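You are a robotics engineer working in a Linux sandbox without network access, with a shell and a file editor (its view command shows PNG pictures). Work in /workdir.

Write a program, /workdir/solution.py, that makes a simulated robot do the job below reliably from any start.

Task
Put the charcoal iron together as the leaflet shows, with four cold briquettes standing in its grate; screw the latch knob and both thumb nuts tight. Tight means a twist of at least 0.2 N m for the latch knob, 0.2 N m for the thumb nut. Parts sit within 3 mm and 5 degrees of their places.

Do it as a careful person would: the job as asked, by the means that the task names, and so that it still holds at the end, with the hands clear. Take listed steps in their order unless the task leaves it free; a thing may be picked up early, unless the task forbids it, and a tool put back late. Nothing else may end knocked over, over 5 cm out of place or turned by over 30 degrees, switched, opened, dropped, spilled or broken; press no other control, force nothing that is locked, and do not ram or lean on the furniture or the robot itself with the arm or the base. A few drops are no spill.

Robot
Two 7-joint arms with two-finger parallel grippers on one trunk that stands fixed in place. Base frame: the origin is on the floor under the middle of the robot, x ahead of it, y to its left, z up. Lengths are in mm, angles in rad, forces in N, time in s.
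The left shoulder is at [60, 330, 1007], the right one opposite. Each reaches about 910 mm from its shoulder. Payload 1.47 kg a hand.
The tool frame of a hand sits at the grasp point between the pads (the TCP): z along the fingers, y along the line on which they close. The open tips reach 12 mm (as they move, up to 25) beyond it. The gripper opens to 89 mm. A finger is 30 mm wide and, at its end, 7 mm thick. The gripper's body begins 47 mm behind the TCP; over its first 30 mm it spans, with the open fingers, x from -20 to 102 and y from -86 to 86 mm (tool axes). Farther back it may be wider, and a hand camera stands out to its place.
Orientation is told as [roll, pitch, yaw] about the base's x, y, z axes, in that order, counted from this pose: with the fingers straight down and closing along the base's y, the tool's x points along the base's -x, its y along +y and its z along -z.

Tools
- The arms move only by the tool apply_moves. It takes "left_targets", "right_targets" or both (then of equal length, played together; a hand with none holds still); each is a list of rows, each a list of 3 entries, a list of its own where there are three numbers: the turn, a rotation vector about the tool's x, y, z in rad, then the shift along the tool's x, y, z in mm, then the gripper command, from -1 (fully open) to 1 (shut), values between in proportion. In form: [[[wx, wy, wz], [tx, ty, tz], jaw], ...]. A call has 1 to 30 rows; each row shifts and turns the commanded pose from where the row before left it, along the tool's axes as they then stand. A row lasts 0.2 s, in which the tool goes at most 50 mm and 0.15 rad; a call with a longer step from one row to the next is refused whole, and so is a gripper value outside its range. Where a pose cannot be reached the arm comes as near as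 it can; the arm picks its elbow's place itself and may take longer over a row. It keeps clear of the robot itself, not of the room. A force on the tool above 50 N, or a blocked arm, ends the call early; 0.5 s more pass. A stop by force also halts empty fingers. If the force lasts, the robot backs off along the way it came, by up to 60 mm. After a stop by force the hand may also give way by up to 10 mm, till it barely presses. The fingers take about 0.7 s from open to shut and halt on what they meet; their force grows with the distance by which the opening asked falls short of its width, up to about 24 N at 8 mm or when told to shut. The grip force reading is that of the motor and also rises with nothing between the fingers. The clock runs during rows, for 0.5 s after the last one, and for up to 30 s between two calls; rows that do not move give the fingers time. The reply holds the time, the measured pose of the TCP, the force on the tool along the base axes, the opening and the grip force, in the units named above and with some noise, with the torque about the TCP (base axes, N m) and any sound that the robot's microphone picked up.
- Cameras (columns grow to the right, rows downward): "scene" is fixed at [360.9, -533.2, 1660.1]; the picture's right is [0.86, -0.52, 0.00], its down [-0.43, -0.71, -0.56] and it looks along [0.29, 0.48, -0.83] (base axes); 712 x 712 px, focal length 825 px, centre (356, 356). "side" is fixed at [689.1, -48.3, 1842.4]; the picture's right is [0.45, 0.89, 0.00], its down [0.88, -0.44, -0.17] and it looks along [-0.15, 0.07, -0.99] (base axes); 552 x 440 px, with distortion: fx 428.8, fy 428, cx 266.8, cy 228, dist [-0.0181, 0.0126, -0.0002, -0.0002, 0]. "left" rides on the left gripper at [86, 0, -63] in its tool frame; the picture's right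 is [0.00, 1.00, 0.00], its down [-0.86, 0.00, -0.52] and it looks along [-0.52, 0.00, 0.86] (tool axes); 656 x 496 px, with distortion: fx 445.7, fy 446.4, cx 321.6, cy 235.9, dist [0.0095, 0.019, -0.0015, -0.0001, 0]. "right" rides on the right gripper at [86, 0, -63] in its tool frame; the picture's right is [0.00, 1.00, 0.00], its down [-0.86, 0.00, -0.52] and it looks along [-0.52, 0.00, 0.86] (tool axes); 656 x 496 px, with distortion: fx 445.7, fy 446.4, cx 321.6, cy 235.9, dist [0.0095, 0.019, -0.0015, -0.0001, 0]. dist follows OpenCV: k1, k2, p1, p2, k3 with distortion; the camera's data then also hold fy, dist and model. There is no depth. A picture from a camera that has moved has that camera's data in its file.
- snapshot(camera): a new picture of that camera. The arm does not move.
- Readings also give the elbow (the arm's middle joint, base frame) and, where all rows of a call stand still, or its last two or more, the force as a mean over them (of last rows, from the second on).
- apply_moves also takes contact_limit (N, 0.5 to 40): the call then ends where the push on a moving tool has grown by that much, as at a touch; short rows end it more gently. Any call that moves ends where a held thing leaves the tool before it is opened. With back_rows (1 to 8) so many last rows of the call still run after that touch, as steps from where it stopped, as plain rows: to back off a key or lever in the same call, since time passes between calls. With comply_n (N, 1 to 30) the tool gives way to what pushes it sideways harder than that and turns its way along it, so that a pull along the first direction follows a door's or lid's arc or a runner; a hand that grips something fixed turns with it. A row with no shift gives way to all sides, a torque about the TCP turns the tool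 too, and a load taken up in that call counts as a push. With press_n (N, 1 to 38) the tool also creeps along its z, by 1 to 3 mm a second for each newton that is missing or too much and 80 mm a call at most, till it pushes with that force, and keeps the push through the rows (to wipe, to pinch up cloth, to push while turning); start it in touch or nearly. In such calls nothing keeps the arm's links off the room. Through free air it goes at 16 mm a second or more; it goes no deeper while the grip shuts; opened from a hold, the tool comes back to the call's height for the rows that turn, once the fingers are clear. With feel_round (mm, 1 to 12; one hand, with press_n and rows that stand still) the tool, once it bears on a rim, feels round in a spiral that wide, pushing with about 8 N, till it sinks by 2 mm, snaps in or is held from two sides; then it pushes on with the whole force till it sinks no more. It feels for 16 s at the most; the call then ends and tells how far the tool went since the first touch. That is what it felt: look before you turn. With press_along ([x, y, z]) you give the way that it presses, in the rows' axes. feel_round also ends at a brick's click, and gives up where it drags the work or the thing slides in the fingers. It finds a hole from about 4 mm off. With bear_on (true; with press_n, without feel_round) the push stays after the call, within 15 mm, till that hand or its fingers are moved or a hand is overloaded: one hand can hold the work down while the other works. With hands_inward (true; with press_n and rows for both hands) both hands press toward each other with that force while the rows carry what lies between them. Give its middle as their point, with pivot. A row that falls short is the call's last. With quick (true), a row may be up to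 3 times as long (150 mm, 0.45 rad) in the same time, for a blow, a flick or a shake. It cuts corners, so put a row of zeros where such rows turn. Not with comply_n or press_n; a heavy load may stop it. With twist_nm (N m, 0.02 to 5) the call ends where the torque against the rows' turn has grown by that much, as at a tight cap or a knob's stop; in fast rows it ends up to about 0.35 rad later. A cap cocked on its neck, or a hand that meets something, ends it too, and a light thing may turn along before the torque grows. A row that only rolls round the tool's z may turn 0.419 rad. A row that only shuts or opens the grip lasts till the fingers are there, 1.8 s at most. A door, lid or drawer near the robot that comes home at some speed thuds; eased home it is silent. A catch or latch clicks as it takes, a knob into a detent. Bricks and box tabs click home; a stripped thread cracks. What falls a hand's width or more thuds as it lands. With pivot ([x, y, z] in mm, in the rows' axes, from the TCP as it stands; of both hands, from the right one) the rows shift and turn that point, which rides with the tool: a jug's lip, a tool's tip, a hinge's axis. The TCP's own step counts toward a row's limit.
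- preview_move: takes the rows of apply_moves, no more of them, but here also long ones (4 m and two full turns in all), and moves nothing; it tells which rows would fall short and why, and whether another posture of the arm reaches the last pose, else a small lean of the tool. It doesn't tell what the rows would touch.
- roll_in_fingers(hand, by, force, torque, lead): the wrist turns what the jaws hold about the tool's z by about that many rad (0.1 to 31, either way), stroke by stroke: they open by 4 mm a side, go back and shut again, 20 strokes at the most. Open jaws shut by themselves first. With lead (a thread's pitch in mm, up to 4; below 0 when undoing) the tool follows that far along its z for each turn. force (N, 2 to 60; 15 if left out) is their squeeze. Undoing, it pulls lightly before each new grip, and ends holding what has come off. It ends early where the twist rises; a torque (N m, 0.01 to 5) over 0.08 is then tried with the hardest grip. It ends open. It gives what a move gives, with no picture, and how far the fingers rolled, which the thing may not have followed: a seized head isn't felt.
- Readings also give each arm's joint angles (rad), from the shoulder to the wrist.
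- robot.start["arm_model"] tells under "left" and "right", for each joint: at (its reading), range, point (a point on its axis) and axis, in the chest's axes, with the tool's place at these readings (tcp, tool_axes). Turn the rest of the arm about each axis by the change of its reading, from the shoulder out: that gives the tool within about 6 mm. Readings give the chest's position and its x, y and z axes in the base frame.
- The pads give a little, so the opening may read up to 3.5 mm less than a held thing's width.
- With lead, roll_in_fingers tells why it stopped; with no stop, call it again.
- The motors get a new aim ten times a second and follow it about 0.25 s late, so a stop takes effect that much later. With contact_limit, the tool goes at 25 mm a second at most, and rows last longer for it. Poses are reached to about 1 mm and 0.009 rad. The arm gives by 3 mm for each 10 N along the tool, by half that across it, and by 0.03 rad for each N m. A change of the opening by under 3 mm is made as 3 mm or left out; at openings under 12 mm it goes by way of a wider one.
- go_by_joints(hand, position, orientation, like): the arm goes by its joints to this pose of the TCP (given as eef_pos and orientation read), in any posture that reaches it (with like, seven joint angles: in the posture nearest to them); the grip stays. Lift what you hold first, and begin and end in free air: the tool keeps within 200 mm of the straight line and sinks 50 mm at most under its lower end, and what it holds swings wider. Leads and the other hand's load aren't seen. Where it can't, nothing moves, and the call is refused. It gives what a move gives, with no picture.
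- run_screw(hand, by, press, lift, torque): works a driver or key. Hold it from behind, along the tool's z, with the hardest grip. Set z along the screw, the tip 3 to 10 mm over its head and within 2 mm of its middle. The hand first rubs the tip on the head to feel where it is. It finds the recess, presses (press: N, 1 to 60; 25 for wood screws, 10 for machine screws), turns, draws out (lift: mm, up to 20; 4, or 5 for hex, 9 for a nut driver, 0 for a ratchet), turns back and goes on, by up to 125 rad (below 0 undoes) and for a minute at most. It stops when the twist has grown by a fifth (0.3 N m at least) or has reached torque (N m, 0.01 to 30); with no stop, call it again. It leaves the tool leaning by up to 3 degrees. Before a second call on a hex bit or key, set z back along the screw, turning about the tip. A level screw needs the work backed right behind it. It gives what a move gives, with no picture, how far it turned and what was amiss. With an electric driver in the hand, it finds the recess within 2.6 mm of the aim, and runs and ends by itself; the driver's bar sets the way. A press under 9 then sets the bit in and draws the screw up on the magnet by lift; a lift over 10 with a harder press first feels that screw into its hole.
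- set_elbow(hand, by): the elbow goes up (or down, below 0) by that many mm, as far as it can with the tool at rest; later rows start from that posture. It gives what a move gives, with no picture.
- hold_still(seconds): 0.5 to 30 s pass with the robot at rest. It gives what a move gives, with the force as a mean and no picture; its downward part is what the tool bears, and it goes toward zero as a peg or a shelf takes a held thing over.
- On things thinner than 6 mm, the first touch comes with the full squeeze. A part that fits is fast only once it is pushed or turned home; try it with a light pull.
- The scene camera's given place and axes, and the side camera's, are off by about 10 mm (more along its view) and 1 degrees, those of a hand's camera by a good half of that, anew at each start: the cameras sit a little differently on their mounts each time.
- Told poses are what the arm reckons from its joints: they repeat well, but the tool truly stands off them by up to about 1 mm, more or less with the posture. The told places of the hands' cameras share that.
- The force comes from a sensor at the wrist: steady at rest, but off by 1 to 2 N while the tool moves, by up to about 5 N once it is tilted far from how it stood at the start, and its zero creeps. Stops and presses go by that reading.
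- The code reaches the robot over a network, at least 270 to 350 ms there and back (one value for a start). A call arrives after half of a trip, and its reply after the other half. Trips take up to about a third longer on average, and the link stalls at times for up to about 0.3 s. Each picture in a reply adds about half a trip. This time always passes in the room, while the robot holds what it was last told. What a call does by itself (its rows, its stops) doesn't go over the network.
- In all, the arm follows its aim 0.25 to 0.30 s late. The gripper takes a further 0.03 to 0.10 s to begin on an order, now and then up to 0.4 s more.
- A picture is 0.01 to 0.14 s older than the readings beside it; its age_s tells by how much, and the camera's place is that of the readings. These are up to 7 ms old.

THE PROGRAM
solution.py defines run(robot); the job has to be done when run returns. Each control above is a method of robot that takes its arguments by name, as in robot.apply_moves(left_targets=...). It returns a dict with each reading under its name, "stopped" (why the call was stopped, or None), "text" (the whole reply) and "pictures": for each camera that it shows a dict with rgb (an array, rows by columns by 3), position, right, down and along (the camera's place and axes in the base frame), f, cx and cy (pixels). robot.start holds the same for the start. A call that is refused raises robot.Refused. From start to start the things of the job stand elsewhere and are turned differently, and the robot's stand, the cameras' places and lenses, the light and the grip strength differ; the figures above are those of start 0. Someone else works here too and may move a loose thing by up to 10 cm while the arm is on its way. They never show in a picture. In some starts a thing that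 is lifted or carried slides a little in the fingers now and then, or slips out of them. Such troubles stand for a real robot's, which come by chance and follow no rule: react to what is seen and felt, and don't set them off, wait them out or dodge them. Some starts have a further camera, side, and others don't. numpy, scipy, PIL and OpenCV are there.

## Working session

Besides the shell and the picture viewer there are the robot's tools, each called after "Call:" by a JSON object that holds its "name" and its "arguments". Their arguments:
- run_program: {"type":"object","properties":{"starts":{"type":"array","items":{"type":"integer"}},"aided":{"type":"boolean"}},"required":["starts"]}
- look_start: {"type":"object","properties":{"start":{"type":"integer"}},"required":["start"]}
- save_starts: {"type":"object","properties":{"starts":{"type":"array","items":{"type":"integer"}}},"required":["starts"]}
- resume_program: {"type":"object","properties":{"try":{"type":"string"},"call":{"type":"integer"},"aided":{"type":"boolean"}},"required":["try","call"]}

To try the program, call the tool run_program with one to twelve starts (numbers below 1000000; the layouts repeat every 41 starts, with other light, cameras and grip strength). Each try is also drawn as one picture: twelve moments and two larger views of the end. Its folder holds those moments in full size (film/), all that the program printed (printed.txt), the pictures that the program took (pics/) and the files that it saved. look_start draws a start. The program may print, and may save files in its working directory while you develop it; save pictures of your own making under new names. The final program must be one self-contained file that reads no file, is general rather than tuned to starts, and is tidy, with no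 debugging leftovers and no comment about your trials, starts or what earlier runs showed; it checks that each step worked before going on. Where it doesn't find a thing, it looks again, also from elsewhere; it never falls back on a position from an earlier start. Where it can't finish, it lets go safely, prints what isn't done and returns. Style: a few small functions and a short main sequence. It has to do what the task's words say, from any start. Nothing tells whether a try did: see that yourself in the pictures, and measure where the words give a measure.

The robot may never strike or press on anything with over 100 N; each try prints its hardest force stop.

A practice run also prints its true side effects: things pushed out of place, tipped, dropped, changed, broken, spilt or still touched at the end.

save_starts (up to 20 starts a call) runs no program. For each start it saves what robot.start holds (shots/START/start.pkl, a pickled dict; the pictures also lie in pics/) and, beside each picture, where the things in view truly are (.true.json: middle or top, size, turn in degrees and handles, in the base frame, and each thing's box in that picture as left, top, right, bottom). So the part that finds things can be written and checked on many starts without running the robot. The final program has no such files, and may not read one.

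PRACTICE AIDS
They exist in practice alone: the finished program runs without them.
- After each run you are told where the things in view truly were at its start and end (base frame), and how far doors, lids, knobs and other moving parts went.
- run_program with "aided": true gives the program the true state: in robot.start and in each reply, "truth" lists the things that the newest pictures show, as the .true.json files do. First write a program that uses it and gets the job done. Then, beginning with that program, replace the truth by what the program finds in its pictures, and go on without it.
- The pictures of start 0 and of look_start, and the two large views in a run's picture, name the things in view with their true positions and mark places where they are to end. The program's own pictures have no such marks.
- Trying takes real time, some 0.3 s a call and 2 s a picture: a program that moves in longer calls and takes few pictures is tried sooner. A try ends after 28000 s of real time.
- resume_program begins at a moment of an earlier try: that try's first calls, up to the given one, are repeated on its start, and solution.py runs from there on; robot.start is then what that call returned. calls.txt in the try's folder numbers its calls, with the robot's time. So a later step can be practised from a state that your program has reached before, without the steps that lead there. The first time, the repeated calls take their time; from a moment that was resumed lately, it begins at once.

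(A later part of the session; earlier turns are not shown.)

Call:
{"name": "run_program", "arguments": {"starts": [217,221,246,251,259,264,266,268,269,270], "aided": true}}

```text
start 217: the program ran to its end; ended at 1685 s after 816 calls; force stops 0; side effects: none; picture: runs/041_start217/film.png
truly, at the start (base frame, mm): fire grate middle [404.0, 150.0, 775.0], turned -83.0 degrees; charcoal briquette middle [625.0, 220.0, 772.0], turned -21.0 degrees; charcoal briquette middle [633.0, 22.0, 772.0], turned 0.0 degrees; charcoal briquette middle [583.0, 346.0, 760.0], turned -94.0 degrees; charcoal briquette middle [669.0, -73.0, 772.0], turned 54.0 degrees; iron lid middle [435.0, -395.0, 801.0], turned -90.0 degrees; heat shield middle [555.0, -390.0, 762.0], turned -90.0 degrees; handle pillar middle [359.0, -177.0, 774.0], turned -18.0 degrees; handle pillar middle [515.0, 212.0, 774.0], turned -85.0 degrees; wooden handle middle [619.0, -361.0, 763.0], turned 83.0 degrees; latch knob middle [418.0, -152.0, 766.0], turned 116.0 degrees; thumb nut middle [340.0, -54.0, 750.0], turned 84.0 degrees; thumb nut middle [406.0, -86.0, 759.0], turned -73.0 degrees; charcoal iron middle [515.0, -98.0, 794.0], turned -90.0 degrees; iron parts board middle [510.0, -100.0, 752.0], turned -90.0 degrees
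truly, at the end (base frame, mm): fire grate middle [515.0, -80.0, 787.0], turned -90.0 degrees; charcoal briquette middle [515.0, -149.0, 792.0], turned -4.0 degrees; charcoal briquette middle [515.0, -7.0, 792.0], turned -171.0 degrees; iron lid middle [515.0, -99.0, 871.0], turned -90.0 degrees; heat shield middle [515.0, -69.0, 839.0], turned 90.0 degrees; handle pillar middle [515.0, -134.0, 863.0], turned -2.0 degrees; handle pillar middle [515.0, -4.0, 863.0], turned -102.0 degrees; wooden handle middle [515.0, -70.0, 897.0], turned -90.0 degrees; latch knob middle [515.0, -188.0, 843.0], turned 64.0 degrees; thumb nut middle [515.0, -134.0, 915.0], turned 95.0 degrees; thumb nut middle [515.0, -4.0, 915.0], turned 159.0 degrees
Setback: the briquette is not where it was.
Setback: the knob is not in its seat.
The iron is put together.
calls 816 robot 1685s real 2848s

start 221: the program ran to its end; ended at 1476 s after 707 calls; force stops 0; side effects: none; picture: runs/041_start221/film.png
truly, at the start (base frame, mm): fire grate middle [423.0, 219.0, 775.0], turned 84.0 degrees; charcoal briquette middle [481.0, 361.0, 772.0], turned 47.0 degrees; charcoal briquette middle [281.0, 134.0, 760.0], turned -43.0 degrees; charcoal briquette middle [652.0, 268.0, 754.0], turned 90.0 degrees; charcoal briquette middle [585.0, -58.0, 772.0], turned -119.0 degrees; iron lid middle [385.0, -345.0, 801.0], turned -90.0 degrees; heat shield middle [505.0, -340.0, 762.0], turned -90.0 degrees; handle pillar middle [285.0, -108.0, 762.0], turned -76.0 degrees; handle pillar middle [268.0, 183.0, 762.0], turned -103.0 degrees; wooden handle middle [580.0, -340.0, 763.0], turned -90.0 degrees; latch knob middle [320.0, -17.0, 766.0], turned 179.0 degrees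; thumb nut middle [280.0, -217.0, 747.0], turned -38.0 degrees; thumb nut middle [593.0, -154.0, 759.0], turned 45.0 degrees; charcoal iron middle [465.0, -48.0, 794.0], turned -90.0 degrees; iron parts board middle [460.0, -50.0, 752.0], turned -90.0 degrees; iron leaflet middle [777.0, -40.0, 873.0], turned -87.0 degrees
truly, at the end (base frame, mm): fire grate middle [465.0, -31.0, 787.0], turned -90.0 degrees; charcoal briquette middle [466.0, 7.0, 792.0], turned 134.0 degrees; charcoal briquette middle [466.0, 43.0, 792.0], turned -28.0 degrees; charcoal briquette middle [464.0, -101.0, 792.0], turned 165.0 degrees; charcoal briquette middle [464.0, -65.0, 792.0], turned 140.0 degrees; iron lid middle [464.0, -50.0, 871.0], turned -90.0 degrees; heat shield middle [465.0, -19.0, 839.0], turned 90.0 degrees; handle pillar middle [464.0, -85.0, 863.0], turned 73.0 degrees; handle pillar middle [465.0, 45.0, 863.0], turned 0.0 degrees; wooden handle middle [465.0, -20.0, 897.0], turned 90.0 degrees; latch knob middle [465.0, -139.0, 843.0], turned -53.0 degrees; thumb nut middle [464.0, -84.0, 915.0], turned -163.0 degrees; thumb nut middle [465.0, 46.0, 915.0], turned 58.0 degrees
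Setback: the briquette is not where it was.
The iron is put together.
calls 707 robot 1476s real 2368s

start 246: the program ran to its end; ended at 1525 s after 705 calls; force stops 0; side effects: none; picture: runs/041_start246/film.png
truly, at the start (base frame, mm): fire grate middle [506.0, 302.0, 775.0], turned 103.0 degrees; charcoal briquette middle [618.0, 243.0, 772.0], turned 149.0 degrees; charcoal briquette middle [768.0, 395.0, 772.0], turned 73.0 degrees; charcoal briquette middle [801.0, 179.0, 754.0], turned 92.0 degrees; charcoal briquette middle [720.0, 273.0, 772.0], turned 32.0 degrees; iron lid middle [535.0, -295.0, 801.0], turned -90.0 degrees; heat shield middle [655.0, -290.0, 762.0], turned -90.0 degrees; handle pillar middle [422.0, -98.0, 750.0], turned 92.0 degrees; handle pillar middle [740.0, -146.0, 774.0], turned -37.0 degrees; wooden handle middle [739.0, -33.0, 763.0], turned -82.0 degrees; latch knob middle [457.0, -54.0, 766.0], turned 163.0 degrees; thumb nut middle [429.0, -166.0, 747.0], turned 135.0 degrees; thumb nut middle [460.0, 28.0, 759.0], turned -17.0 degrees; charcoal iron middle [615.0, 2.0, 794.0], turned -90.0 degrees; iron parts board middle [610.0, 0.0, 752.0], turned -90.0 degrees
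truly, at the end (base frame, mm): fire grate middle [616.0, 20.0, 787.0], turned -90.0 degrees; charcoal briquette middle [616.0, 95.0, 792.0], turned 4.0 degrees; charcoal briquette middle [615.0, -14.0, 792.0], turned 149.0 degrees; charcoal briquette middle [615.0, -51.0, 792.0], turned 1.0 degrees; charcoal briquette middle [616.0, 58.0, 792.0], turned 126.0 degrees; iron lid middle [616.0, 2.0, 871.0], turned -90.0 degrees; heat shield middle [617.0, 32.0, 839.0], turned 90.0 degrees; handle pillar middle [616.0, -33.0, 863.0], turned 165.0 degrees; handle pillar middle [617.0, 97.0, 863.0], turned -5.0 degrees; wooden handle middle [616.0, 33.0, 897.0], turned -90.0 degrees; latch knob middle [615.0, -88.0, 843.0], turned -174.0 degrees; thumb nut middle [616.0, -33.0, 915.0], turned 11.0 degrees; thumb nut middle [616.0, 97.0, 915.0], turned -125.0 degrees
The iron is put together.
calls 705 robot 1525s real 2449s

start 251: the program ran to its end; ended at 1584 s after 753 calls; force stops 0; side effects: none; picture: runs/041_start251/film.png
truly, at the start (base frame, mm): fire grate middle [613.0, 433.0, 769.0], turned -178.0 degrees; charcoal briquette middle [581.0, 321.0, 772.0], turned 25.0 degrees; charcoal briquette middle [367.0, 167.0, 760.0], turned -168.0 degrees; charcoal briquette middle [666.0, 168.0, 772.0], turned 148.0 degrees; charcoal briquette middle [481.0, 126.0, 772.0], turned 10.0 degrees; iron lid middle [485.0, -345.0, 801.0], turned -90.0 degrees; heat shield middle [605.0, -340.0, 762.0], turned -90.0 degrees; handle pillar middle [585.0, 252.0, 774.0], turned 49.0 degrees; handle pillar middle [438.0, 134.0, 774.0], turned -105.0 degrees; wooden handle middle [698.0, -315.0, 763.0], turned 94.0 degrees; latch knob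 middle [378.0, -51.0, 754.0], turned 160.0 degrees; thumb nut middle [459.0, -11.0, 759.0], turned -153.0 degrees; thumb nut middle [672.0, -105.0, 759.0], turned 159.0 degrees; charcoal iron middle [565.0, -48.0, 794.0], turned -90.0 degrees; iron parts board middle [560.0, -50.0, 752.0], turned -90.0 degrees
truly, at the end (base frame, mm): fire grate middle [566.0, -30.0, 787.0], turned -90.0 degrees; charcoal briquette middle [567.0, -100.0, 792.0], turned -68.0 degrees; charcoal briquette middle [567.0, 8.0, 792.0], turned -107.0 degrees; charcoal briquette middle [567.0, -63.0, 792.0], turned -75.0 degrees; iron lid middle [564.0, -49.0, 871.0], turned -90.0 degrees; heat shield middle [565.0, -18.0, 839.0], turned 90.0 degrees; handle pillar middle [565.0, -83.0, 863.0], turned -125.0 degrees; handle pillar middle [565.0, 47.0, 863.0], turned 121.0 degrees; wooden handle middle [565.0, -18.0, 897.0], turned -90.0 degrees; latch knob middle [565.0, -137.0, 843.0], turned -83.0 degrees; thumb nut middle [564.0, -83.0, 915.0], turned -77.0 degrees; thumb nut middle [564.0, 47.0, 915.0], turned 33.0 degrees
Setback: the knob slipped out.
Setback: the pillar slipped out.
The iron is put together.
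calls 753 robot 1584s real 2660s

start 259: the program ran to its end; ended at 1530 s after 730 calls; force stops 0; side effects: none; picture: runs/041_start259/film.png
truly, at the start (base frame, mm): fire grate middle [415.0, 269.0, 775.0], turned 42.0 degrees; charcoal briquette middle [604.0, 227.0, 772.0], turned 144.0 degrees; charcoal briquette middle [709.0, 142.0, 754.0], turned -91.0 degrees; charcoal briquette middle [657.0, -114.0, 772.0], turned 54.0 degrees; charcoal briquette middle [420.0, 16.0, 772.0], turned -1.0 degrees; iron lid middle [435.0, -395.0, 801.0], turned -90.0 degrees; heat shield middle [555.0, -390.0, 762.0], turned -90.0 degrees; handle pillar middle [521.0, 120.0, 774.0], turned 80.0 degrees; handle pillar middle [325.0, -205.0, 762.0], turned -108.0 degrees; wooden handle middle [630.0, -390.0, 763.0], turned -90.0 degrees; latch knob middle [636.0, -8.0, 766.0], turned -65.0 degrees; thumb nut middle [678.0, -195.0, 753.0], turned 59.0 degrees; thumb nut middle [342.0, -77.0, 753.0], turned 155.0 degrees; charcoal iron middle [515.0, -98.0, 794.0], turned -90.0 degrees; iron parts board middle [510.0, -100.0, 752.0], turned -90.0 degrees; teal t-shirt middle [789.0, -458.0, 769.0], its own corners (two of the hem, then the upper outer ends) [[844.0, -442.0, 741.0], [831.0, -505.0, 741.0], [797.0, -558.0, 742.0], [744.0, -442.0, 741.0]], the middle of its top edge [794.0, -512.0, 767.0], 21% lying open
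truly, at the end (base frame, mm): fire grate middle [515.0, -81.0, 787.0], turned -90.0 degrees; charcoal briquette middle [515.0, -115.0, 792.0], turned -116.0 degrees; charcoal briquette middle [515.0, -151.0, 792.0], turned 15.0 degrees; charcoal briquette middle [515.0, -43.0, 792.0], turned -53.0 degrees; charcoal briquette middle [515.0, -8.0, 792.0], turned 109.0 degrees; iron lid middle [514.0, -99.0, 871.0], turned -90.0 degrees; heat shield middle [514.0, -69.0, 839.0], turned 90.0 degrees; handle pillar middle [514.0, -4.0, 863.0], turned -57.0 degrees; handle pillar middle [515.0, -133.0, 863.0], turned 117.0 degrees; wooden handle middle [514.0, -69.0, 897.0], turned 90.0 degrees; latch knob middle [515.0, -188.0, 843.0], turned -142.0 degrees; thumb nut middle [514.0, -134.0, 915.0], turned 59.0 degrees; thumb nut middle [514.0, -4.0, 915.0], turned 119.0 degrees
Setback: the briquette is not where it was.
The iron is put together.
calls 730 robot 1530s real 2523s

start 264: the program ran to its end; ended at 1544 s after 733 calls; force stops 0; side effects: none; picture: runs/041_start264/film.png
truly, at the start (base frame, mm): fire grate middle [467.0, 249.0, 775.0], turned -36.0 degrees; charcoal briquette middle [702.0, 194.0, 754.0], turned 96.0 degrees; charcoal briquette middle [588.0, 427.0, 760.0], turned -70.0 degrees; charcoal briquette middle [485.0, 398.0, 760.0], turned -2.0 degrees; charcoal briquette middle [616.0, 178.0, 772.0], turned -179.0 degrees; iron lid middle [428.0, -381.0, 801.0], turned 98.0 degrees; heat shield middle [555.0, -340.0, 762.0], turned -90.0 degrees; handle pillar middle [646.0, 252.0, 774.0], turned 129.0 degrees; handle pillar middle [519.0, 115.0, 774.0], turned 8.0 degrees; wooden handle middle [630.0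, -340.0, 763.0], turned -90.0 degrees; latch knob middle [658.0, -220.0, 766.0], turned 131.0 degrees; thumb nut middle [547.0, -220.0, 759.0], turned -108.0 degrees; thumb nut middle [340.0, 111.0, 750.0], turned -66.0 degrees; charcoal iron middle [515.0, -48.0, 794.0], turned -90.0 degrees; iron parts board middle [510.0, -50.0, 752.0], turned -90.0 degrees
truly, at the end (base frame, mm): fire grate middle [515.0, -32.0, 787.0], turned -90.0 degrees; charcoal briquette middle [514.0, -100.0, 792.0], turned -140.0 degrees; charcoal briquette middle [514.0, 7.0, 792.0], turned 126.0 degrees; charcoal briquette middle [516.0, 43.0, 792.0], turned -168.0 degrees; charcoal briquette middle [515.0, -65.0, 792.0], turned 169.0 degrees; iron lid middle [514.0, -49.0, 871.0], turned -90.0 degrees; heat shield middle [515.0, -18.0, 839.0], turned -90.0 degrees; handle pillar middle [515.0, 46.0, 863.0], turned -21.0 degrees; handle pillar middle [515.0, -84.0, 863.0], turned 114.0 degrees; wooden handle middle [515.0, -20.0, 897.0], turned 90.0 degrees; latch knob middle [514.0, -138.0, 843.0], turned -69.0 degrees; thumb nut middle [514.0, 46.0, 915.0], turned -112.0 degrees; thumb nut middle [514.0, -84.0, 915.0], turned 127.0 degrees
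The iron is put together.
calls 733 robot 1544s real 2576s

start 266: the program ran to its end; ended at 1604 s after 741 calls; force stops 0; side effects: none; picture: runs/041_start266/film.png
truly, at the start (base frame, mm): fire grate middle [484.0, 248.0, 775.0], turned 87.0 degrees; charcoal briquette middle [641.0, 118.0, 772.0], turned 164.0 degrees; charcoal briquette middle [395.0, 117.0, 772.0], turned -28.0 degrees; charcoal briquette middle [617.0, 176.0, 772.0], turned 30.0 degrees; charcoal briquette middle [636.0, 253.0, 772.0], turned -44.0 degrees; iron lid middle [435.0, -395.0, 801.0], turned -90.0 degrees; heat shield middle [555.0, -390.0, 762.0], turned -90.0 degrees; handle pillar middle [320.0, -82.0, 762.0], turned 153.0 degrees; handle pillar middle [323.0, 62.0, 762.0], turned 160.0 degrees; wooden handle middle [655.0, -309.0, 763.0], turned -90.0 degrees; latch knob middle [559.0, -273.0, 766.0], turned 88.0 degrees; thumb nut middle [611.0, 11.0, 759.0], turned -158.0 degrees; thumb nut middle [335.0, -382.0, 747.0], turned 111.0 degrees; charcoal iron middle [515.0, -98.0, 794.0], turned -90.0 degrees; iron parts board middle [510.0, -100.0, 752.0], turned -90.0 degrees
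truly, at the end (base frame, mm): fire grate middle [516.0, -81.0, 787.0], turned -90.0 degrees; charcoal briquette middle [516.0, -150.0, 792.0], turned -77.0 degrees; charcoal briquette middle [516.0, -43.0, 792.0], turned -57.0 degrees; charcoal briquette middle [516.0, -6.0, 792.0], turned 136.0 degrees; charcoal briquette middle [516.0, -114.0, 792.0], turned 166.0 degrees; iron lid middle [515.0, -99.0, 871.0], turned -90.0 degrees; heat shield middle [515.0, -69.0, 839.0], turned 90.0 degrees; handle pillar middle [516.0, -134.0, 863.0], turned 138.0 degrees; handle pillar middle [516.0, -4.0, 863.0], turned 173.0 degrees; wooden handle middle [515.0, -70.0, 897.0], turned -91.0 degrees; latch knob middle [515.0, -188.0, 843.0], turned -23.0 degrees; thumb nut middle [515.0, -4.0, 915.0], turned 150.0 degrees; thumb nut middle [515.0, -134.0, 915.0], turned -2.0 degrees
Setback: the briquette is not where it was.
Setback: the nut slipped out.
The iron is put together.
calls 741 robot 1604s real 2561s

start 268: the program ran to its end; ended at 6192 s after 3098 calls; force stops 0; side effects: none; picture: runs/041_start268/film.png
truly, at the start (base frame, mm): fire grate middle [350.0, 343.0, 775.0], turned 1.0 degrees; charcoal briquette middle [612.0, 215.0, 772.0], turned -77.0 degrees; charcoal briquette middle [459.0, 470.0, 754.0], turned 177.0 degrees; charcoal briquette middle [271.0, 145.0, 760.0], turned -96.0 degrees; charcoal briquette middle [588.0, 342.0, 772.0], turned 62.0 degrees; iron lid middle [385.0, -295.0, 801.0], turned -90.0 degrees; heat shield middle [505.0, -290.0, 762.0], turned -90.0 degrees; handle pillar middle [357.0, 42.0, 774.0], turned -85.0 degrees; handle pillar middle [544.0, 217.0, 774.0], turned 121.0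 degrees; wooden handle middle [580.0, -290.0, 763.0], turned -90.0 degrees; latch knob middle [274.0, -134.0, 754.0], turned 50.0 degrees; thumb nut middle [389.0, 208.0, 759.0], turned 91.0 degrees; thumb nut middle [358.0, 113.0, 759.0], turned -107.0 degrees; charcoal iron middle [465.0, 1.0, 794.0], turned -90.0 degrees; iron parts board middle [460.0, 0.0, 752.0], turned -90.0 degrees; teal t-shirt middle [739.0, -358.0, 769.0], its own corners (two of the hem, then the upper outer ends) [[793.0, -342.0, 741.0], [781.0, -405.0, 741.0], [747.0, -458.0, 742.0], [694.0, -342.0, 741.0]], the middle of its top edge [744.0, -412.0, 767.0], 21% lying open
truly, at the end (base frame, mm): fire grate middle [466.0, 20.0, 787.0], turned -90.0 degrees; charcoal briquette middle [466.0, -13.0, 792.0], turned 28.0 degrees; charcoal briquette middle [465.0, 95.0, 792.0], turned 39.0 degrees; iron lid middle [464.0, 1.0, 871.0], turned -90.0 degrees; heat shield middle [465.0, 32.0, 839.0], turned -90.0 degrees; handle pillar middle [464.0, -33.0, 863.0], turned -87.0 degrees; handle pillar middle [465.0, 96.0, 863.0], turned 106.0 degrees; wooden handle middle [465.0, 31.0, 897.0], turned -90.0 degrees; latch knob middle [465.0, -88.0, 843.0], turned 159.0 degrees; thumb nut middle [465.0, 96.0, 915.0], turned 2.0 degrees; thumb nut middle [94.0, -149.0, 53.0], turned 11.0 degrees
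Setback: the nut slipped out.
Setback: the nut is not rightly between the fingers.
Setback: the nut is not where it was.
Setback: the nut is not rightly between the fingers.
Setback: the nut is not rightly between the fingers.
Setback: the nut is not rightly between the fingers.
Setback: the nut is not rightly between the fingers.
Setback: the nut is not where it was.
Setback: the nut is not rightly between the fingers.
Setback: the nut is not rightly between the fingers.
Setback: the nut is not where it was.
Setback: the nut is not rightly between the fingers.
Not done: nut.
calls 3098 robot 6192s real 9058s

start 269: the program ran to its end; ended at 1418 s after 668 calls; force stops 0; side effects: none; picture: runs/041_start269/film.png
truly, at the start (base frame, mm): fire grate middle [421.0, 453.0, 775.0], turned -101.0 degrees; charcoal briquette middle [666.0, 334.0, 772.0], turned 115.0 degrees; charcoal briquette middle [660.0, 192.0, 772.0], turned 53.0 degrees; charcoal briquette middle [565.0, 373.0, 772.0], turned -150.0 degrees; charcoal briquette middle [487.0, 264.0, 772.0], turned -119.0 degrees; iron lid middle [435.0, -245.0, 801.0], turned -90.0 degrees; heat shield middle [555.0, -240.0, 762.0], turned -90.0 degrees; handle pillar middle [371.0, -11.0, 774.0], turned -90.0 degrees; handle pillar middle [338.0, 236.0, 762.0], turned -116.0 degrees; wooden handle middle [630.0, -240.0, 763.0], turned -90.0 degrees; latch knob middle [328.0, -14.0, 754.0], turned -69.0 degrees; thumb nut middle [648.0, 35.0, 759.0], turned -94.0 degrees; thumb nut middle [326.0, 304.0, 747.0], turned -166.0 degrees; charcoal iron middle [515.0, 52.0, 794.0], turned -90.0 degrees; iron parts board middle [510.0, 50.0, 752.0], turned -90.0 degrees; iron leaflet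 middle [839.0, 66.0, 873.0], turned -99.0 degrees
truly, at the end (base frame, mm): fire grate middle [516.0, 70.0, 787.0], turned -90.0 degrees; charcoal briquette middle [517.0, 0.0, 792.0], turned -153.0 degrees; charcoal briquette middle [517.0, 108.0, 792.0], turned 158.0 degrees; charcoal briquette middle [517.0, 144.0, 792.0], turned 179.0 degrees; charcoal briquette middle [516.0, 37.0, 792.0], turned -137.0 degrees; iron lid middle [515.0, 51.0, 871.0], turned -90.0 degrees; heat shield middle [516.0, 82.0, 839.0], turned -90.0 degrees; handle pillar middle [516.0, 17.0, 863.0], turned -91.0 degrees; handle pillar middle [516.0, 147.0, 863.0], turned 138.0 degrees; wooden handle middle [515.0, 81.0, 897.0], turned -91.0 degrees; latch knob middle [516.0, -38.0, 843.0], turned -156.0 degrees; thumb nut middle [515.0, 147.0, 915.0], turned 9.0 degrees; thumb nut middle [515.0, 17.0, 915.0], turned 29.0 degrees
The iron is put together.
calls 668 robot 1418s real 2392s

start 270: the program ran to its end; ended at 1571 s after 733 calls; force stops 0; side effects: none; picture: runs/041_start270/film.png
truly, at the start (base frame, mm): fire grate middle [435.0, 303.0, 775.0], turned -90.0 degrees; charcoal briquette middle [525.0, 289.0, 772.0], turned -19.0 degrees; charcoal briquette middle [450.0, 167.0, 772.0], turned -124.0 degrees; charcoal briquette middle [529.0, 208.0, 772.0], turned 140.0 degrees; charcoal briquette middle [657.0, 325.0, 772.0], turned -44.0 degrees; iron lid middle [395.0, -372.0, 801.0], turned -111.0 degrees; heat shield middle [555.0, -290.0, 762.0], turned -90.0 degrees; handle pillar middle [688.0, 73.0, 762.0], turned 83.0 degrees; handle pillar middle [330.0, 262.0, 762.0], turned -110.0 degrees; wooden handle middle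 [641.0, -321.0, 763.0], turned -72.0 degrees; latch knob middle [615.0, -174.0, 766.0], turned 9.0 degrees; thumb nut middle [644.0, 147.0, 759.0], turned 142.0 degrees; thumb nut middle [380.0, 151.0, 759.0], turned 95.0 degrees; charcoal iron middle [515.0, 2.0, 794.0], turned -90.0 degrees; iron parts board middle [510.0, 0.0, 752.0], turned -90.0 degrees
truly, at the end (base frame, mm): fire grate middle [514.0, 20.0, 787.0], turned -90.0 degrees; charcoal briquette middle [514.0, 59.0, 792.0], turned -166.0 degrees; charcoal briquette middle [514.0, -13.0, 792.0], turned -124.0 degrees; charcoal briquette middle [514.0, -49.0, 792.0], turned -114.0 degrees; charcoal briquette middle [515.0, 95.0, 792.0], turned 45.0 degrees; iron lid middle [515.0, 2.0, 871.0], turned -91.0 degrees; heat shield middle [516.0, 34.0, 839.0], turned -91.0 degrees; handle pillar middle [515.0, -32.0, 863.0], turned -169.0 degrees; handle pillar middle [517.0, 98.0, 863.0], turned -125.0 degrees; wooden handle middle [516.0, 33.0, 897.0], turned 89.0 degrees; latch knob middle [514.0, -88.0, 843.0], turned -31.0 degrees; thumb nut middle [516.0, 98.0, 915.0], turned 7.0 degrees; thumb nut middle [515.0, -32.0, 915.0], turned -74.0 degrees
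The iron is put together.
calls 733 robot 1571s real 2650s
```

```bash
cd /workdir; grep -n "SETBACK\|> pick nut\|candidates nut\|ELSEWHERE\|> tour\|> review" runs/041_start268/log.txt | cut -c1-230 | head -120
```

```text
12:[12 25s]  > tour 
72:[87 136s]  = candidates nut [(0.72, '[357.7 113.6 759. ]', 0), (0.7, '[389.  208.6 759. ]', 0)]
462:[378 774s]   ? ELSEWHERE knob [465.0, -88.0, 843.0] 0 158.0 8
635:[499 993s] > pick nut left cost1.1 w27 at[389.  208.6 759. ] lean0 grasp[-0.   0.  29.6] tilt-0
729:[575 1194s]   ? ELSEWHERE nut [465.0, 96.0, 915.0] 0 2.0 7
737:[579 1201s] > pick nut right cost1.2 w27 at[357.7 113.6 759. ] lean0 grasp[-0.   0.  29.6] tilt-0
756:[594 1228s]  ! SETBACK carry the nut slipped out
757:[594 1228s] ! SETBACK insert the nut slipped out
771:[607 1248s]   = candidates nut [(0.26, '[415.8 -17.9 838.9]', 90)]
780:[618 1274s]   = candidates nut [(0.43, '[514.   81.4 838.6]', 66)]
781:[618 1274s]   > tour 
844:[704 1425s]   = candidates nut [(0.36, '[ 662.7 -329.   755.1]', 62)]
856:[718 1481s]   = candidates nut [(0.43, '[514.   81.4 838.6]', 66)]
862:[723 1511s]  ? ELSEWHERE nut [94.0, -149.0, 53.0] 0 11.0 920
866:[726 1516s] > pick nut left cost4.8 w27 at[514.   81.4 838.6] lean66 grasp[11.5  0.  29. ] tilt30
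889:[750 1558s]   = candidates nut [(0.33, '[449.7 124.2 839.8]', 99)]
897:[760 1590s]   = candidates nut [(0.35, '[499.8  12.6 851.2]', 78)]
898:[760 1590s]   > tour 
961:[846 1732s]   = candidates nut [(0.36, '[495.  -15.3 854.7]', 98)]
972:[859 1784s]   = candidates nut [(0.43, '[485.1 -88.9 865.3]', 90)]
973:[859 1784s] ! SETBACK pick the nut is not rightly between the fingers
984:[867 1825s] > pick nut right cost4.9 w27 at[485.1 -88.9 865.3] lean90 grasp[-6.6  0.  33.7] tilt-15
1002:[886 1858s]   = candidates nut [(0.43, '[ 694.4 -306.9  749. ]', 26)]
1011:[897 1899s]   = candidates nut [(0.27, '[ 818.1 -378.4  749. ]', 29)]
1012:[897 1899s]   > tour 
1077:[985 2028s]   = candidates nut [(0.34, '[ 460.5 -112.7  838.9]', 90)]
1088:[998 2080s]   = candidates nut [(0.35, '[ 444.4 -119.9  833.3]', 72)]
1089:[998 2080s]   > tour 
1151:[1083 2225s]   = candidates nut [(0.39, '[757.4 574.4 750.5]', 64)]
1164:[1098 2286s]   = candidates nut [(0.42, '[754.6 571.3 749.2]', 27)]
1165:[1098 2286s] ! SETBACK pick the nut is not where it was
1181:[1111 2327s] > review 
1182:[1111 2327s]  > tour 
1245:[1196 2454s]  = candidates nut [(0.37, '[ 661.8 -330.8  754. ]', 62)]
1256:[1209 2507s]  = candidates nut [(0.27, '[ 661.3 -331.5  755.5]', 60)]
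1257:[1209 2507s]  > tour 
1322:[1297 2642s]  = candidates nut [(0.38, '[484.  -21.7 922.5]', 99)]
1333:[1310 2694s]  = candidates nut [(0.36, '[489.5 -83.8 858.2]', 82)]
1334:[1310 2694s]  > tour 
1396:[1395 2852s]  = candidates nut [(0.38, '[756.4 572.2 747. ]', 0)]
1409:[1410 2911s]  = candidates nut [(0.42, '[753.2 568.1 753.5]', 90)]
1410:[1410 2911s] > pick nut left cost5.9 w27 at[753.2 568.1 753.5] lean90 grasp[-16.3   0.   23.3] tilt-30
1437:[1438 2984s]   = candidates nut [(0.46, '[753.2 569.4 753.5]', 90)]
1445:[1448 3002s]   = candidates nut [(0.44, '[757.8 571.7 749.1]', 30)]
1446:[1448 3002s]   > tour 
1508:[1533 3130s]   = candidates nut [(0.44, '[757.8 571.7 749.1]', 30)]
1520:[1547 3185s]   = candidates nut [(0.44, '[757.8 571.6 749.4]', 29)]
1521:[1547 3185s] ! SETBACK pick the nut is not rightly between the fingers
1537:[1560 3213s] > pick nut left cost6.5 w27 at[757.8 571.6 749.4] lean29 grasp[16.3  0.  25.3] tilt45
1560:[1584 3256s]   = candidates nut [(0.46, '[759.3 577.5 753.5]', 90)]
1568:[1594 3276s]   = candidates nut [(0.45, '[757.5 571.4 749.8]', 31)]
1569:[1594 3276s] ! SETBACK pick the nut is not rightly between the fingers
1580:[1602 3292s] > pick nut left cost6.3 w27 at[757.5 571.4 749.8] lean31 grasp[-7.8  0.  26.7] tilt-45
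1604:[1627 3338s]   = candidates nut [(0.47, '[757.8 572.6 749.3]', 31)]
1612:[1637 3355s]   = candidates nut [(0.44, '[757.7 572.2 749.8]', 34)]
1613:[1637 3355s]   > tour 
1676:[1723 3489s]   = candidates nut [(0.44, '[757.7 572.2 749.8]', 34)]
1688:[1737 3546s]   = candidates nut [(0.46, '[757.5 572.  750. ]', 35)]
1689:[1737 3546s] ! SETBACK pick the nut is not rightly between the fingers
1705:[1750 3574s] > pick nut left cost9.3 w27 at[757.5 572.  750. ] lean35 grasp[18.1  0.  21.1] tilt75
1729:[1775 3616s]   = candidates nut [(0.45, '[749.3 570.3 753.5]', 90)]
1737:[1785 3635s]   = candidates nut [(0.41, '[758.2 571.9 747. ]', 0)]
1738:[1785 3635s]   > tour 
1801:[1871 3769s]   = candidates nut [(0.44, '[757.7 571.9 750.8]', 34)]
1813:[1885 3825s]   = candidates nut [(0.44, '[757.7 571.7 749.5]', 29)]
1814:[1885 3825s] ! SETBACK pick the nut is not rightly between the fingers
1830:[1898 3853s] > review 
1831:[1898 3853s]  > tour 
1894:[1983 3981s]  = candidates nut [(0.35, '[ 460.8 -112.9  838.9]', 90)]
1905:[1996 4033s]  = candidates nut [(0.4, '[ 480.4 -102.6  865.2]', 90)]
1906:[1996 4033s]  > tour 
1969:[2082 4180s]  = candidates nut [(0.39, '[ 663.9 -336.5  749.9]', 33)]
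1981:[2096 4235s]  = candidates nut [(0.4, '[ 480.4 -102.6  865.2]', 90)]
1982:[2096 4235s]  > tour 
2045:[2182 4385s]  = candidates nut [(0.37, '[758.1 572.5 748.4]', 27)]
2058:[2197 4442s]  = candidates nut [(0.43, '[754.6 571.4 749.3]', 27)]
2059:[2197 4442s] > pick nut left cost6.4 w27 at[754.6 571.4 749.3] lean27 grasp[16.3  0.  25.3] tilt45
2079:[2218 4499s]   = candidates nut [(0.46, '[755.5 570.8 748.5]', 23)]
2087:[2228 4518s]   = candidates nut [(0.43, '[757.6 572.1 749.2]', 31)]
2088:[2228 4518s]   > tour 
2150:[2313 4647s]   = candidates nut [(0.43, '[757.6 572.1 749.2]', 31)]
2162:[2327 4703s]   = candidates nut [(0.44, '[757.6 572.  749.5]', 32)]
2163:[2327 4703s] ! SETBACK pick the nut is not where it was
2179:[2340 4731s] > pick nut left cost9.6 w27 at[757.6 572.  749.5] lean32 grasp[10.3  0.  26.8] tilt30
2205:[2367 4780s]   = candidates nut [(0.51, '[757.1 571.5 750.4]', 29)]
2206:[2367 4780s] ! SETBACK pick the nut is not rightly between the fingers
2222:[2380 4807s] > pick nut left cost8.7 w27 at[757.1 571.5 750.4] lean29 grasp[-10.3   0.   26.8] tilt-30
2248:[2407 4857s]   = candidates nut [(0.47, '[757.  571.  750.5]', 30)]
2256:[2417 4876s]   = candidates nut [(0.45, '[757.3 571.2 750.1]', 29)]
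2257:[2417 4876s]   > tour 
2322:[2505 5010s]   = candidates nut [(0.45, '[757.3 571.2 750.1]', 29)]
2334:[2519 5067s]   = candidates nut [(0.46, '[757.4 571.4 749.8]', 29)]
2335:[2519 5067s] ! SETBACK pick the nut is not rightly between the fingers
2348:[2529 5086s] > pick nut left cost9.3 w27 at[757.4 571.4 749.8] lean29 grasp[-22.1   0.   21.8] tilt-60
2367:[2549 5122s]   = candidates nut [(0.47, '[750.1 568.2 753. ]', 83)]
2375:[2559 5139s]   = candidates nut [(0.44, '[750.3 568.3 752.5]', 80)]
2376:[2559 5139s]   > tour 
2439:[2645 5275s]   = candidates nut [(0.44, '[750.3 568.3 752.5]', 80)]
2448:[2656 5327s]   = candidates nut [(0.43, '[757.7 571.4 747. ]', 0)]
2449:[2656 5327s] ! SETBACK pick the nut is not where it was
2459:[2663 5342s] > review 
2460:[2663 5342s]  > tour 
2523:[2748 5466s]  = candidates nut [(0.36, '[ 658.7 -335.9  756.8]', 76)]
2534:[2761 5518s]  = candidates nut [(0.29, '[ 653.4 -341.9  753.5]', 90)]
2535:[2761 5518s]  > tour 
2600:[2849 5651s]  = candidates nut [(0.37, '[484.  -21.6 921.7]', 99)]
2611:[2862 5702s]  = candidates nut [(0.34, '[470.7  85.5 938.8]', 90)]
2612:[2862 5702s]  > tour 
2672:[2945 5854s]  = candidates nut [(0.39, '[757.5 574.5 750.2]', 62)]
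2685:[2960 5912s]  = candidates nut [(0.42, '[754.7 571.1 749.1]', 27)]
2686:[2960 5912s] > pick nut left cost8.1 w27 at[754.7 571.1 749.1] lean27 grasp[-16.3   0.   25.3] tilt-45
2707:[2982 5975s]   = candidates nut [(0.47, '[755.  570.9 747.6]', 23)]
2718:[2995 5999s]   = candidates nut [(0.44, '[753.  568.3 753.5]', 90)]
2719:[2995 5999s]   > tour 
2784:[3083 6129s]   = candidates nut [(0.44, '[753.  568.3 753.5]', 90)]
2796:[3097 6186s]   = candidates nut [(0.42, '[752.9 568.3 753.5]', 90)]
2797:[3097 6186s] ! SETBACK pick the nut is not rightly between the fingers
```

```bash
cd /workdir; n=$(grep -n "> pick knob" runs/041_start217/log.txt | head -1 | cut -d: -f1); sed -n "$n,+110p" runs/041_start217/log.txt | grep -v "\. go_by\|\. hold" | cut -c1-240
```

```text
[341 610s] > pick knob right cost13.7 w28 at[ 417.3 -153.   766. ] lean90 grasp[25.1  0.  30.1] tilt67
[342 616s]  . apply r 2  p [ 487.5  -83.  1071.6] w 38.9 F [-0.8  0.2 -0.1] Tz 0.0 G 0.0   
[348 626s]  . snap right 76
[348 626s]  = refit knob q0.68 moved [ 3.7  1.9 -0.1] est[ 421.  -151.1  766. ] lean90.0 err[ 0.  -0.1 -0. ] tilt90
[349 628s]  . apply r 1  p [ 409.7 -170.8  830.5] w 38.9 F [-0.6 -0.2  0. ] Tz -0.04 G 0.1   
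[350 631s]  . apply r 9 {'contact_limit': 6} p [ 420.  -164.6  790.4] w 38.9 F [0.  0.1 0.3] Tz 0.0 G 0.2   
[351 632s]  . apply r 2  p [ 419.7 -165.1  790. ] w 28.1 F [-0.1  0.   0. ] Tz 0.0 G 27.7   
[352 634s]  . apply r 5  p [ 419.7 -165.   840. ] w 28.1 F [-0.5 -0.1 -0.4] Tz -0.04 G 28.2   
[352 634s]  > check_load 
[354 635s]   . snap right 77
[354 635s]  < check_load slid[ 2.3  0.   1.7 -0.  -0.1 -0.1] q0.55 est[ 420.8 -151.6  816.2] lean89.9 err[-0.2 -0.6  0.2] tilt90
[354 635s] > insert 
[354 635s]  > carry 
[357 642s]   . apply r 5  p [ 493.3 -195.   953.9] w 28.1 F [-0.2  0.1 -0.1] Tz -0.02 G 27.8   
[358 643s]   . apply r 2  p [ 493.4 -195.7  914.3] w 28.1 F [-0.2  0.1  0.1] Tz -0.01 G 27.7   
[358 643s]  > check_load 
[360 645s]   . snap right 78
[360 645s]  < check_load slid[  6.4  -0.    1.1   0.  -18.    0. ] q0.66 est[ 518.3 -188.6  903.9] lean18.1 err[ 0.3 -0.6  1.9] tilt1
[360 645s]  = refit lid q0.56 moved [-0.7  0.2 -0. ] est[ 514.  -100.1  871.4] lean0.1 err[-1.  -1.1  0.4] tilt0 dyaw0.3
[360 645s]  > lower 
[361 647s]   . apply r 7 {'contact_limit': 8} p [ 496.2 -193.9  881. ] w 28.1 F [ 0.  -0.2 -0.1] Tz 0.02 G 28.2   
[362 649s]   . apply r 6 {'contact_limit': 4} p [ 496.3 -193.9  876.9] w 28.1 F [ 0.1 -0.1  0.8] Tz 0.01 G 28.1 STOP stopped in row 4 (right hand): the force on the tool changed by as much as was asked; the commanded pose now lies on the ro
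[363 651s]   . apply r 4 {'press_n': 6, 'comply_n': 2} p [ 497.2 -193.8  876.6] w 28.1 F [-0.8 -0.4  6.9] Tz 0.02 G 27.2   
[364 668s]   . apply r 4 {'press_n': 6, 'feel_round': 4} p [ 498.8 -194.5  869.2] w 27.4 F [2.9 3.3 5.4] Tz 0.01 G 28.3   
[364 668s]  < lower True off[ 2.5  1.3 -0.5]
[364 668s]  > release 
[365 670s]   . apply r 2  p [ 498.7 -194.5  869.2] w 36.0 F [-0.4  0.3  0.3] Tz -0.04 G 0.1   
[366 671s]   . apply r 5  p [ 495.8 -195.8  915.2] w 36.0 F [-0.1  0.   0.3] Tz 0.0 G 0.1   
[366 671s] > sits 
[367 673s]  . apply r 2  p [ 496.  -195.7  915.3] w 88.6 F [-0.1 -0.1  0.2] Tz 0.01 G 0.0   
[372 680s]  . snap right 79
[372 680s]  ? ELSEWHERE knob [662.0, -247.0, 765.0] 77 97.0 178
[376 686s]  . snap right 80
[376 686s]  = refit lid q0.64 moved [ 0.5  0.6 -0.6] est[515.2 -99.7 870.9] lean0.4 err[ 0.2 -0.7 -0.1] tilt0 dyaw0.1
[376 686s]  = refit knob q0.11 moved [ 0.1 -1.1  0.6] est[ 515.3 -189.7  844.4] lean0.7 err[-146.7   57.3   79.4] tilt77
[376 686s]  = refit knob q0.09 moved [ 0.7 -0.1  0.7] est[ 515.9 -188.6  848. ] lean0.9 err[-146.1   58.4   83. ] tilt77
[376 686s]  = refit knob q0.10 moved [ 0.  -1.5  0. ] est[ 515.2 -190.1  850.8] lean1.1 err[-146.8   56.9   85.8] tilt77
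[376 686s] < sits False
[376 686s] > sits 
[379 689s]  . snap right 81
[383 695s]  . snap right 82
[383 695s]  = refit lid q0.65 moved [ 0.2  0.6 -0.3] est[515.  -99.7 871.1] lean0.4 err[ 0.  -0.7  0.1] tilt0 dyaw0.1
[383 695s]  = refit knob q0.11 moved [-0.4 -0.9  0.2] est[ 514.6 -189.5  844.3] lean0.7 err[-147.4   57.5   79.3] tilt77
[383 695s]  = refit knob q0.10 moved [ 0.4 -1.   0.6] est[ 515.4 -189.6  848.1] lean1.1 err[-146.6   57.4   83.1] tilt77
[383 695s]  = refit knob q0.13 moved [-0.6 -1.3  0.9] est[ 514.5 -189.9  851.9] lean1.4 err[-147.5   57.1   86.9] tilt77
[383 695s] < sits False
[383 695s] > search 
[386 699s]  . snap right 83
[390 705s]  . snap right 84
[396 716s]  . snap right 85
[396 716s]  = candidates knob [(0.7, '[ 661.8 -248.2  765.9]', 76)]
[396 716s] ==== STEP 6 knob try 1 real 997
[396 716s] > recover 
[397 720s]  . apply r 5  p [ 479.5 -157.5 1141.8] w 88.6 F [-0.6  0.2 -0.2] Tz -0.01 G 0.1   
[397 720s] > check_iron 
[400 723s]  . snap right 86
[404 729s]  . snap right 87
[404 729s]  = refit lid q0.64 moved [ 0.2  0.2 -0.4] est[ 515.  -100.2  871. ] lean0.3 err[-0.  -1.2  0. ] tilt0 dyaw0.1
[404 729s] > pick knob right cost6.5 w28 at[ 661.8 -248.2  765.9] lean76 grasp[15.6  0.  36. ] tilt60
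[405 732s]  . apply r 2  p [547.3 -89.2 998.8] w 38.5 F [-0.6  0.1  0. ] Tz -0.01 G 0.1   
[408 736s]  . snap right 88
[408 736s]  = refit knob q0.65 moved [ 0.5  0.7 -0. ] est[ 662.2 -247.5  765.9] lean77.3 err[ 0.2 -0.5  0.9] tilt77
[409 737s]  . apply r 1  p [ 675.1 -242.5  827.3] w 38.5 F [-0.3  0.1 -0.3] Tz 0.02 G 0.1   
[410 740s]  . apply r 9 {'contact_limit': 6} p [ 675.4 -242.7  785.7] w 38.5 F [-0.4  0.1  0. ] Tz 0.01 G 0.1   
[411 741s]  . apply r 2  p [ 675.5 -242.7  786.1] w 27.4 F [-0.4  0.1  0.1] Tz 0.02 G 27.7   
[412 743s]  . apply r 5  p [ 674.5 -242.8  836.4] w 27.4 F [-0.3  0.2 -0.3] Tz 0.01 G 27.9   
[412 743s]  > check_load 
[414 744s]   . snap right 89
[414 744s]  < check_load slid[ 1.8 -0.   1.4  0.  -0.6  0. ] q0.66 est[ 662.3 -247.1  815.5] lean76.9 err[ 0.3 -0.1  0.5] tilt78
[414 744s] > insert 
[414 744s]  > carry 
[416 750s]   . apply r 4  p [ 502.5 -196.2  921.1] w 27.4 F [-0.3  0.  -0.4] Tz -0.02 G 28.0   
[416 750s]  > check_load 
[418 751s]   . snap right 90
[418 751s]  < check_load slid[ 0.2  0.   0.1 -0.  -0.1 -0. ] q0.67 est[ 516.4 -188.5  902.8] lean0.1 err[-0.6 -0.5  0.8] tilt1
[418 751s]  = refit lid q0.57 moved [-0.4 -0.2 -0.1] est[ 514.4 -100.5  871.4] lean0.1 err[-0.6 -1.5  0.4] tilt0 dyaw0.3
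[418 751s]  > lower 
[419 754s]   . apply r 8 {'contact_limit': 8} p [ 502.9 -196.1  881.4] w 27.4 F [ 0.  -0.3 -0.1] Tz 0.03 G 27.4   
[420 756s]   . apply r 6 {'contact_limit': 4} p [ 502.8 -196.5  874. ] w 27.4 F [-0.2  0.1 -0.2] Tz -0.02 G 27.6 STOP stopped in row 5 (right hand): the force on the tool changed by as much as was asked; the commanded pose now lies on the r
[421 758s]   . apply r 4 {'press_n': 6, 'comply_n': 2} p [ 501.5 -196.4  869.5] w 27.4 F [-1.9 -1.7 -1.6] Tz 0.09 G 28.0   
[421 758s]  < lower True off[-1.6  0.  -1. ]
[421 758s]  > release 
[422 759s]   . apply r 2  p [ 502.3 -195.9  869.5] w 36.0 F [ 0.  -0.1  0.3] Tz 0.01 G 0.0   
[423 761s]   . apply r 5  p [ 502.7 -196.8  919.3] w 36.0 F [-0.2 -0.3  0.1] Tz 0.01 G 0.1   
[423 761s] > sits 
```

```bash
cd /workdir; sed -n 737,760p runs/041_start268/log.txt | cut -c1-250; grep -h "left the tool" runs/0[234]*_start*/log.txt | grep -v "^$" | wc -l; for r in runs/0{20,21,26,27,31,39,41}_start*; do grep -H "left the tool" $r/log.txt 2>/dev/null | cut -c1-110; done
```

```text
[579 1201s] > pick nut right cost1.2 w27 at[357.7 113.6 759. ] lean0 grasp[-0.   0.  29.6] tilt-0
[580 1205s]  . go_by l 0  p [ 299.9  480.6 1090.1] w 88.8 F [-0.1  0.   0.2] Tz 0.02 G 0.1   
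[581 1207s]  . apply r 2  p [ 299.8 -480.5 1089.3] w 37.6 F [ 0.2 -0.1  0.1] Tz -0.02 G 0.1   
[582 1208s]  . go_by r 0  p [ 223.2 -433.  1129.8] w 37.6 F [ 0.  -0.4 -0.5] Tz -0.03 G 0.0   
[583 1211s]  . go_by r 0  p [ 420.5 -252.5 1041.9] w 37.6 F [ 0.4 -0.2 -0.1] Tz -0.03 G 0.1   
[584 1214s]  . go_by r 0  p [329.6  72.1 871.5] w 37.6 F [ 0.4 -0.1  0. ] Tz -0.04 G 0.1   
[585 1215s]  . go_by r 0  p [358.2 113.8 830.8] w 37.6 F [ 0.4 -0.3 -0.2] Tz -0.04 G 0.1   
[587 1216s]  . snap right 102
[587 1216s]  = refit nut q0.74 moved [ 0.6 -0.6 -0. ] est[358.3 113.  759. ] lean0.0 err[ 0.3 -0.   0. ] tilt0
[588 1218s]  . apply r 1  p [358.2 112.6 820.5] w 37.6 F [0.4 0.1 0.1] Tz -0.03 G 0.1   
[589 1221s]  . apply r 8 {'contact_limit': 6} p [358.3 112.7 780.6] w 37.6 F [0.2 0.  0.1] Tz -0.03 G 0.1   
[590 1222s]  . apply r 2  p [358.3 112.7 780.7] w 27.3 F [0.4 0.  0.2] Tz -0.03 G 28.2   
[591 1224s]  . apply r 5  p [357.9 112.9 830.8] w 27.3 F [ 0.4 -0.2 -0.4] Tz -0.04 G 28.5   
[591 1224s]  > check_load 
[593 1225s]   . snap right 103
[593 1225s]  < check_load slid[ 0.5  0.3  0.4  0.  -0.3 -0. ] q0.69 est[357.6 113.1 809.3] lean0.3 err[-0.4  0.1  0.3] tilt0
[593 1225s] > insert 
[593 1225s]  > carry 
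[594 1228s]   . go_by r 0  p [287.8  10.4 870.9] w 0.0 F [ 0.3 -0.2 -0.1] Tz -0.03 G 22.5 STOP stopped (right hand): the held thing left the tool; the commanded pose is now the measured one {'heard': 'thud'} 
[594 1228s]  ! SETBACK carry the nut slipped out
[594 1228s] ! SETBACK insert the nut slipped out
[594 1228s] ==== STEP 12 nut try 1 real 1955
[594 1228s] > recover 
[595 1230s]  . apply r 5  p [289.   10.2 921.2] w 0.0 F [ 0.5 -0.1  0.2] Tz -0.03 G 22.9   
25
runs/026_start2/log.txt:[288 516s]  . apply r 5  p [ 435.1 -365.4  829.2] w 0.0 F [ 0.1 -0.1  0.1] Tz 0.0 G 22
runs/026_start27/log.txt:[444 864s]  . apply r 5  p [350.  -56.7 843.2] w 0.0 F [-0.2  0.2  0.3] Tz 0.01 G 22.
runs/027_start10/log.txt:[386 801s]   . go_by r 0  p [525.3  34.9 983.8] w 0.0 F [0.2 0.6 0.1] Tz -0.02 G 20.9
runs/027_start10/log.txt:[702 1326s]  . apply l 2  p [667.6 -37.3 779.1] w 0.0 F [-0.5  0.6  2.4] Tz 0.0 G 22.
runs/031_start83/log.txt:[478 946s]   . go_by r 0  p [ 530.  -286.5  978.6] w 0.0 F [-0.1 -0.2 -0.2] Tz -0.01 
runs/031_start93/log.txt:[507 1058s]  . apply r 5  p [ 644.3 -309.4  829.5] w 0.0 F [ 0.2 -0.8 -0.1] Tz 0.0 G 
runs/039_start208/log.txt:[504 1020s]   . go_by r 0  p [ 725.  -190.1  871.6] w 0.0 F [0.1 0.  0.3] Tz 0.0 G 2
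runs/039_start208/log.txt:[505 1021s]  . apply r 5  p [ 725.1 -190.1  871.6] w 0.0 F [0.1 0.  0.2] Tz 0.0 G 21
runs/039_start214/log.txt:[680 1428s]  . apply l 7  p [474.1 217.6 867.1] w 0.0 F [-0.2 -0.1  0. ] Tz 0.01 G 1
runs/039_start219/log.txt:[481 1002s]   . go_by r 0  p [ 455.5 -187.4  986.5] w 0.0 F [-0.9 -0.3  0.3] Tz 0.0 
runs/039_start232/log.txt:[496 968s]   . go_by r 0  p [ 630.2 -123.8  920.7] w 0.0 F [ 0.5 -0.4 -0.1] Tz -0.01
runs/041_start251/log.txt:[322 596s]  . apply r 5  p [385.7 -55.1 828. ] w 0.0 F [ 0.4 -0.5  0.1] Tz 0.0 G 20.
runs/041_start251/log.txt:[507 1002s]  . apply l 5  p [585.  252.3 843.4] w 0.0 F [ 0.8 -0.4 -0.6] Tz 0.02 G 2
runs/041_start266/log.txt:[551 1128s]  . apply r 7  p [610.3  11.3 864.9] w 0.0 F [-0.1 -0.3  0.5] Tz 0.02 G 2
runs/041_start268/log.txt:[594 1228s]   . go_by r 0  p [287.8  10.4 870.9] w 0.0 F [ 0.3 -0.2 -0.1] Tz -0.03 G
```

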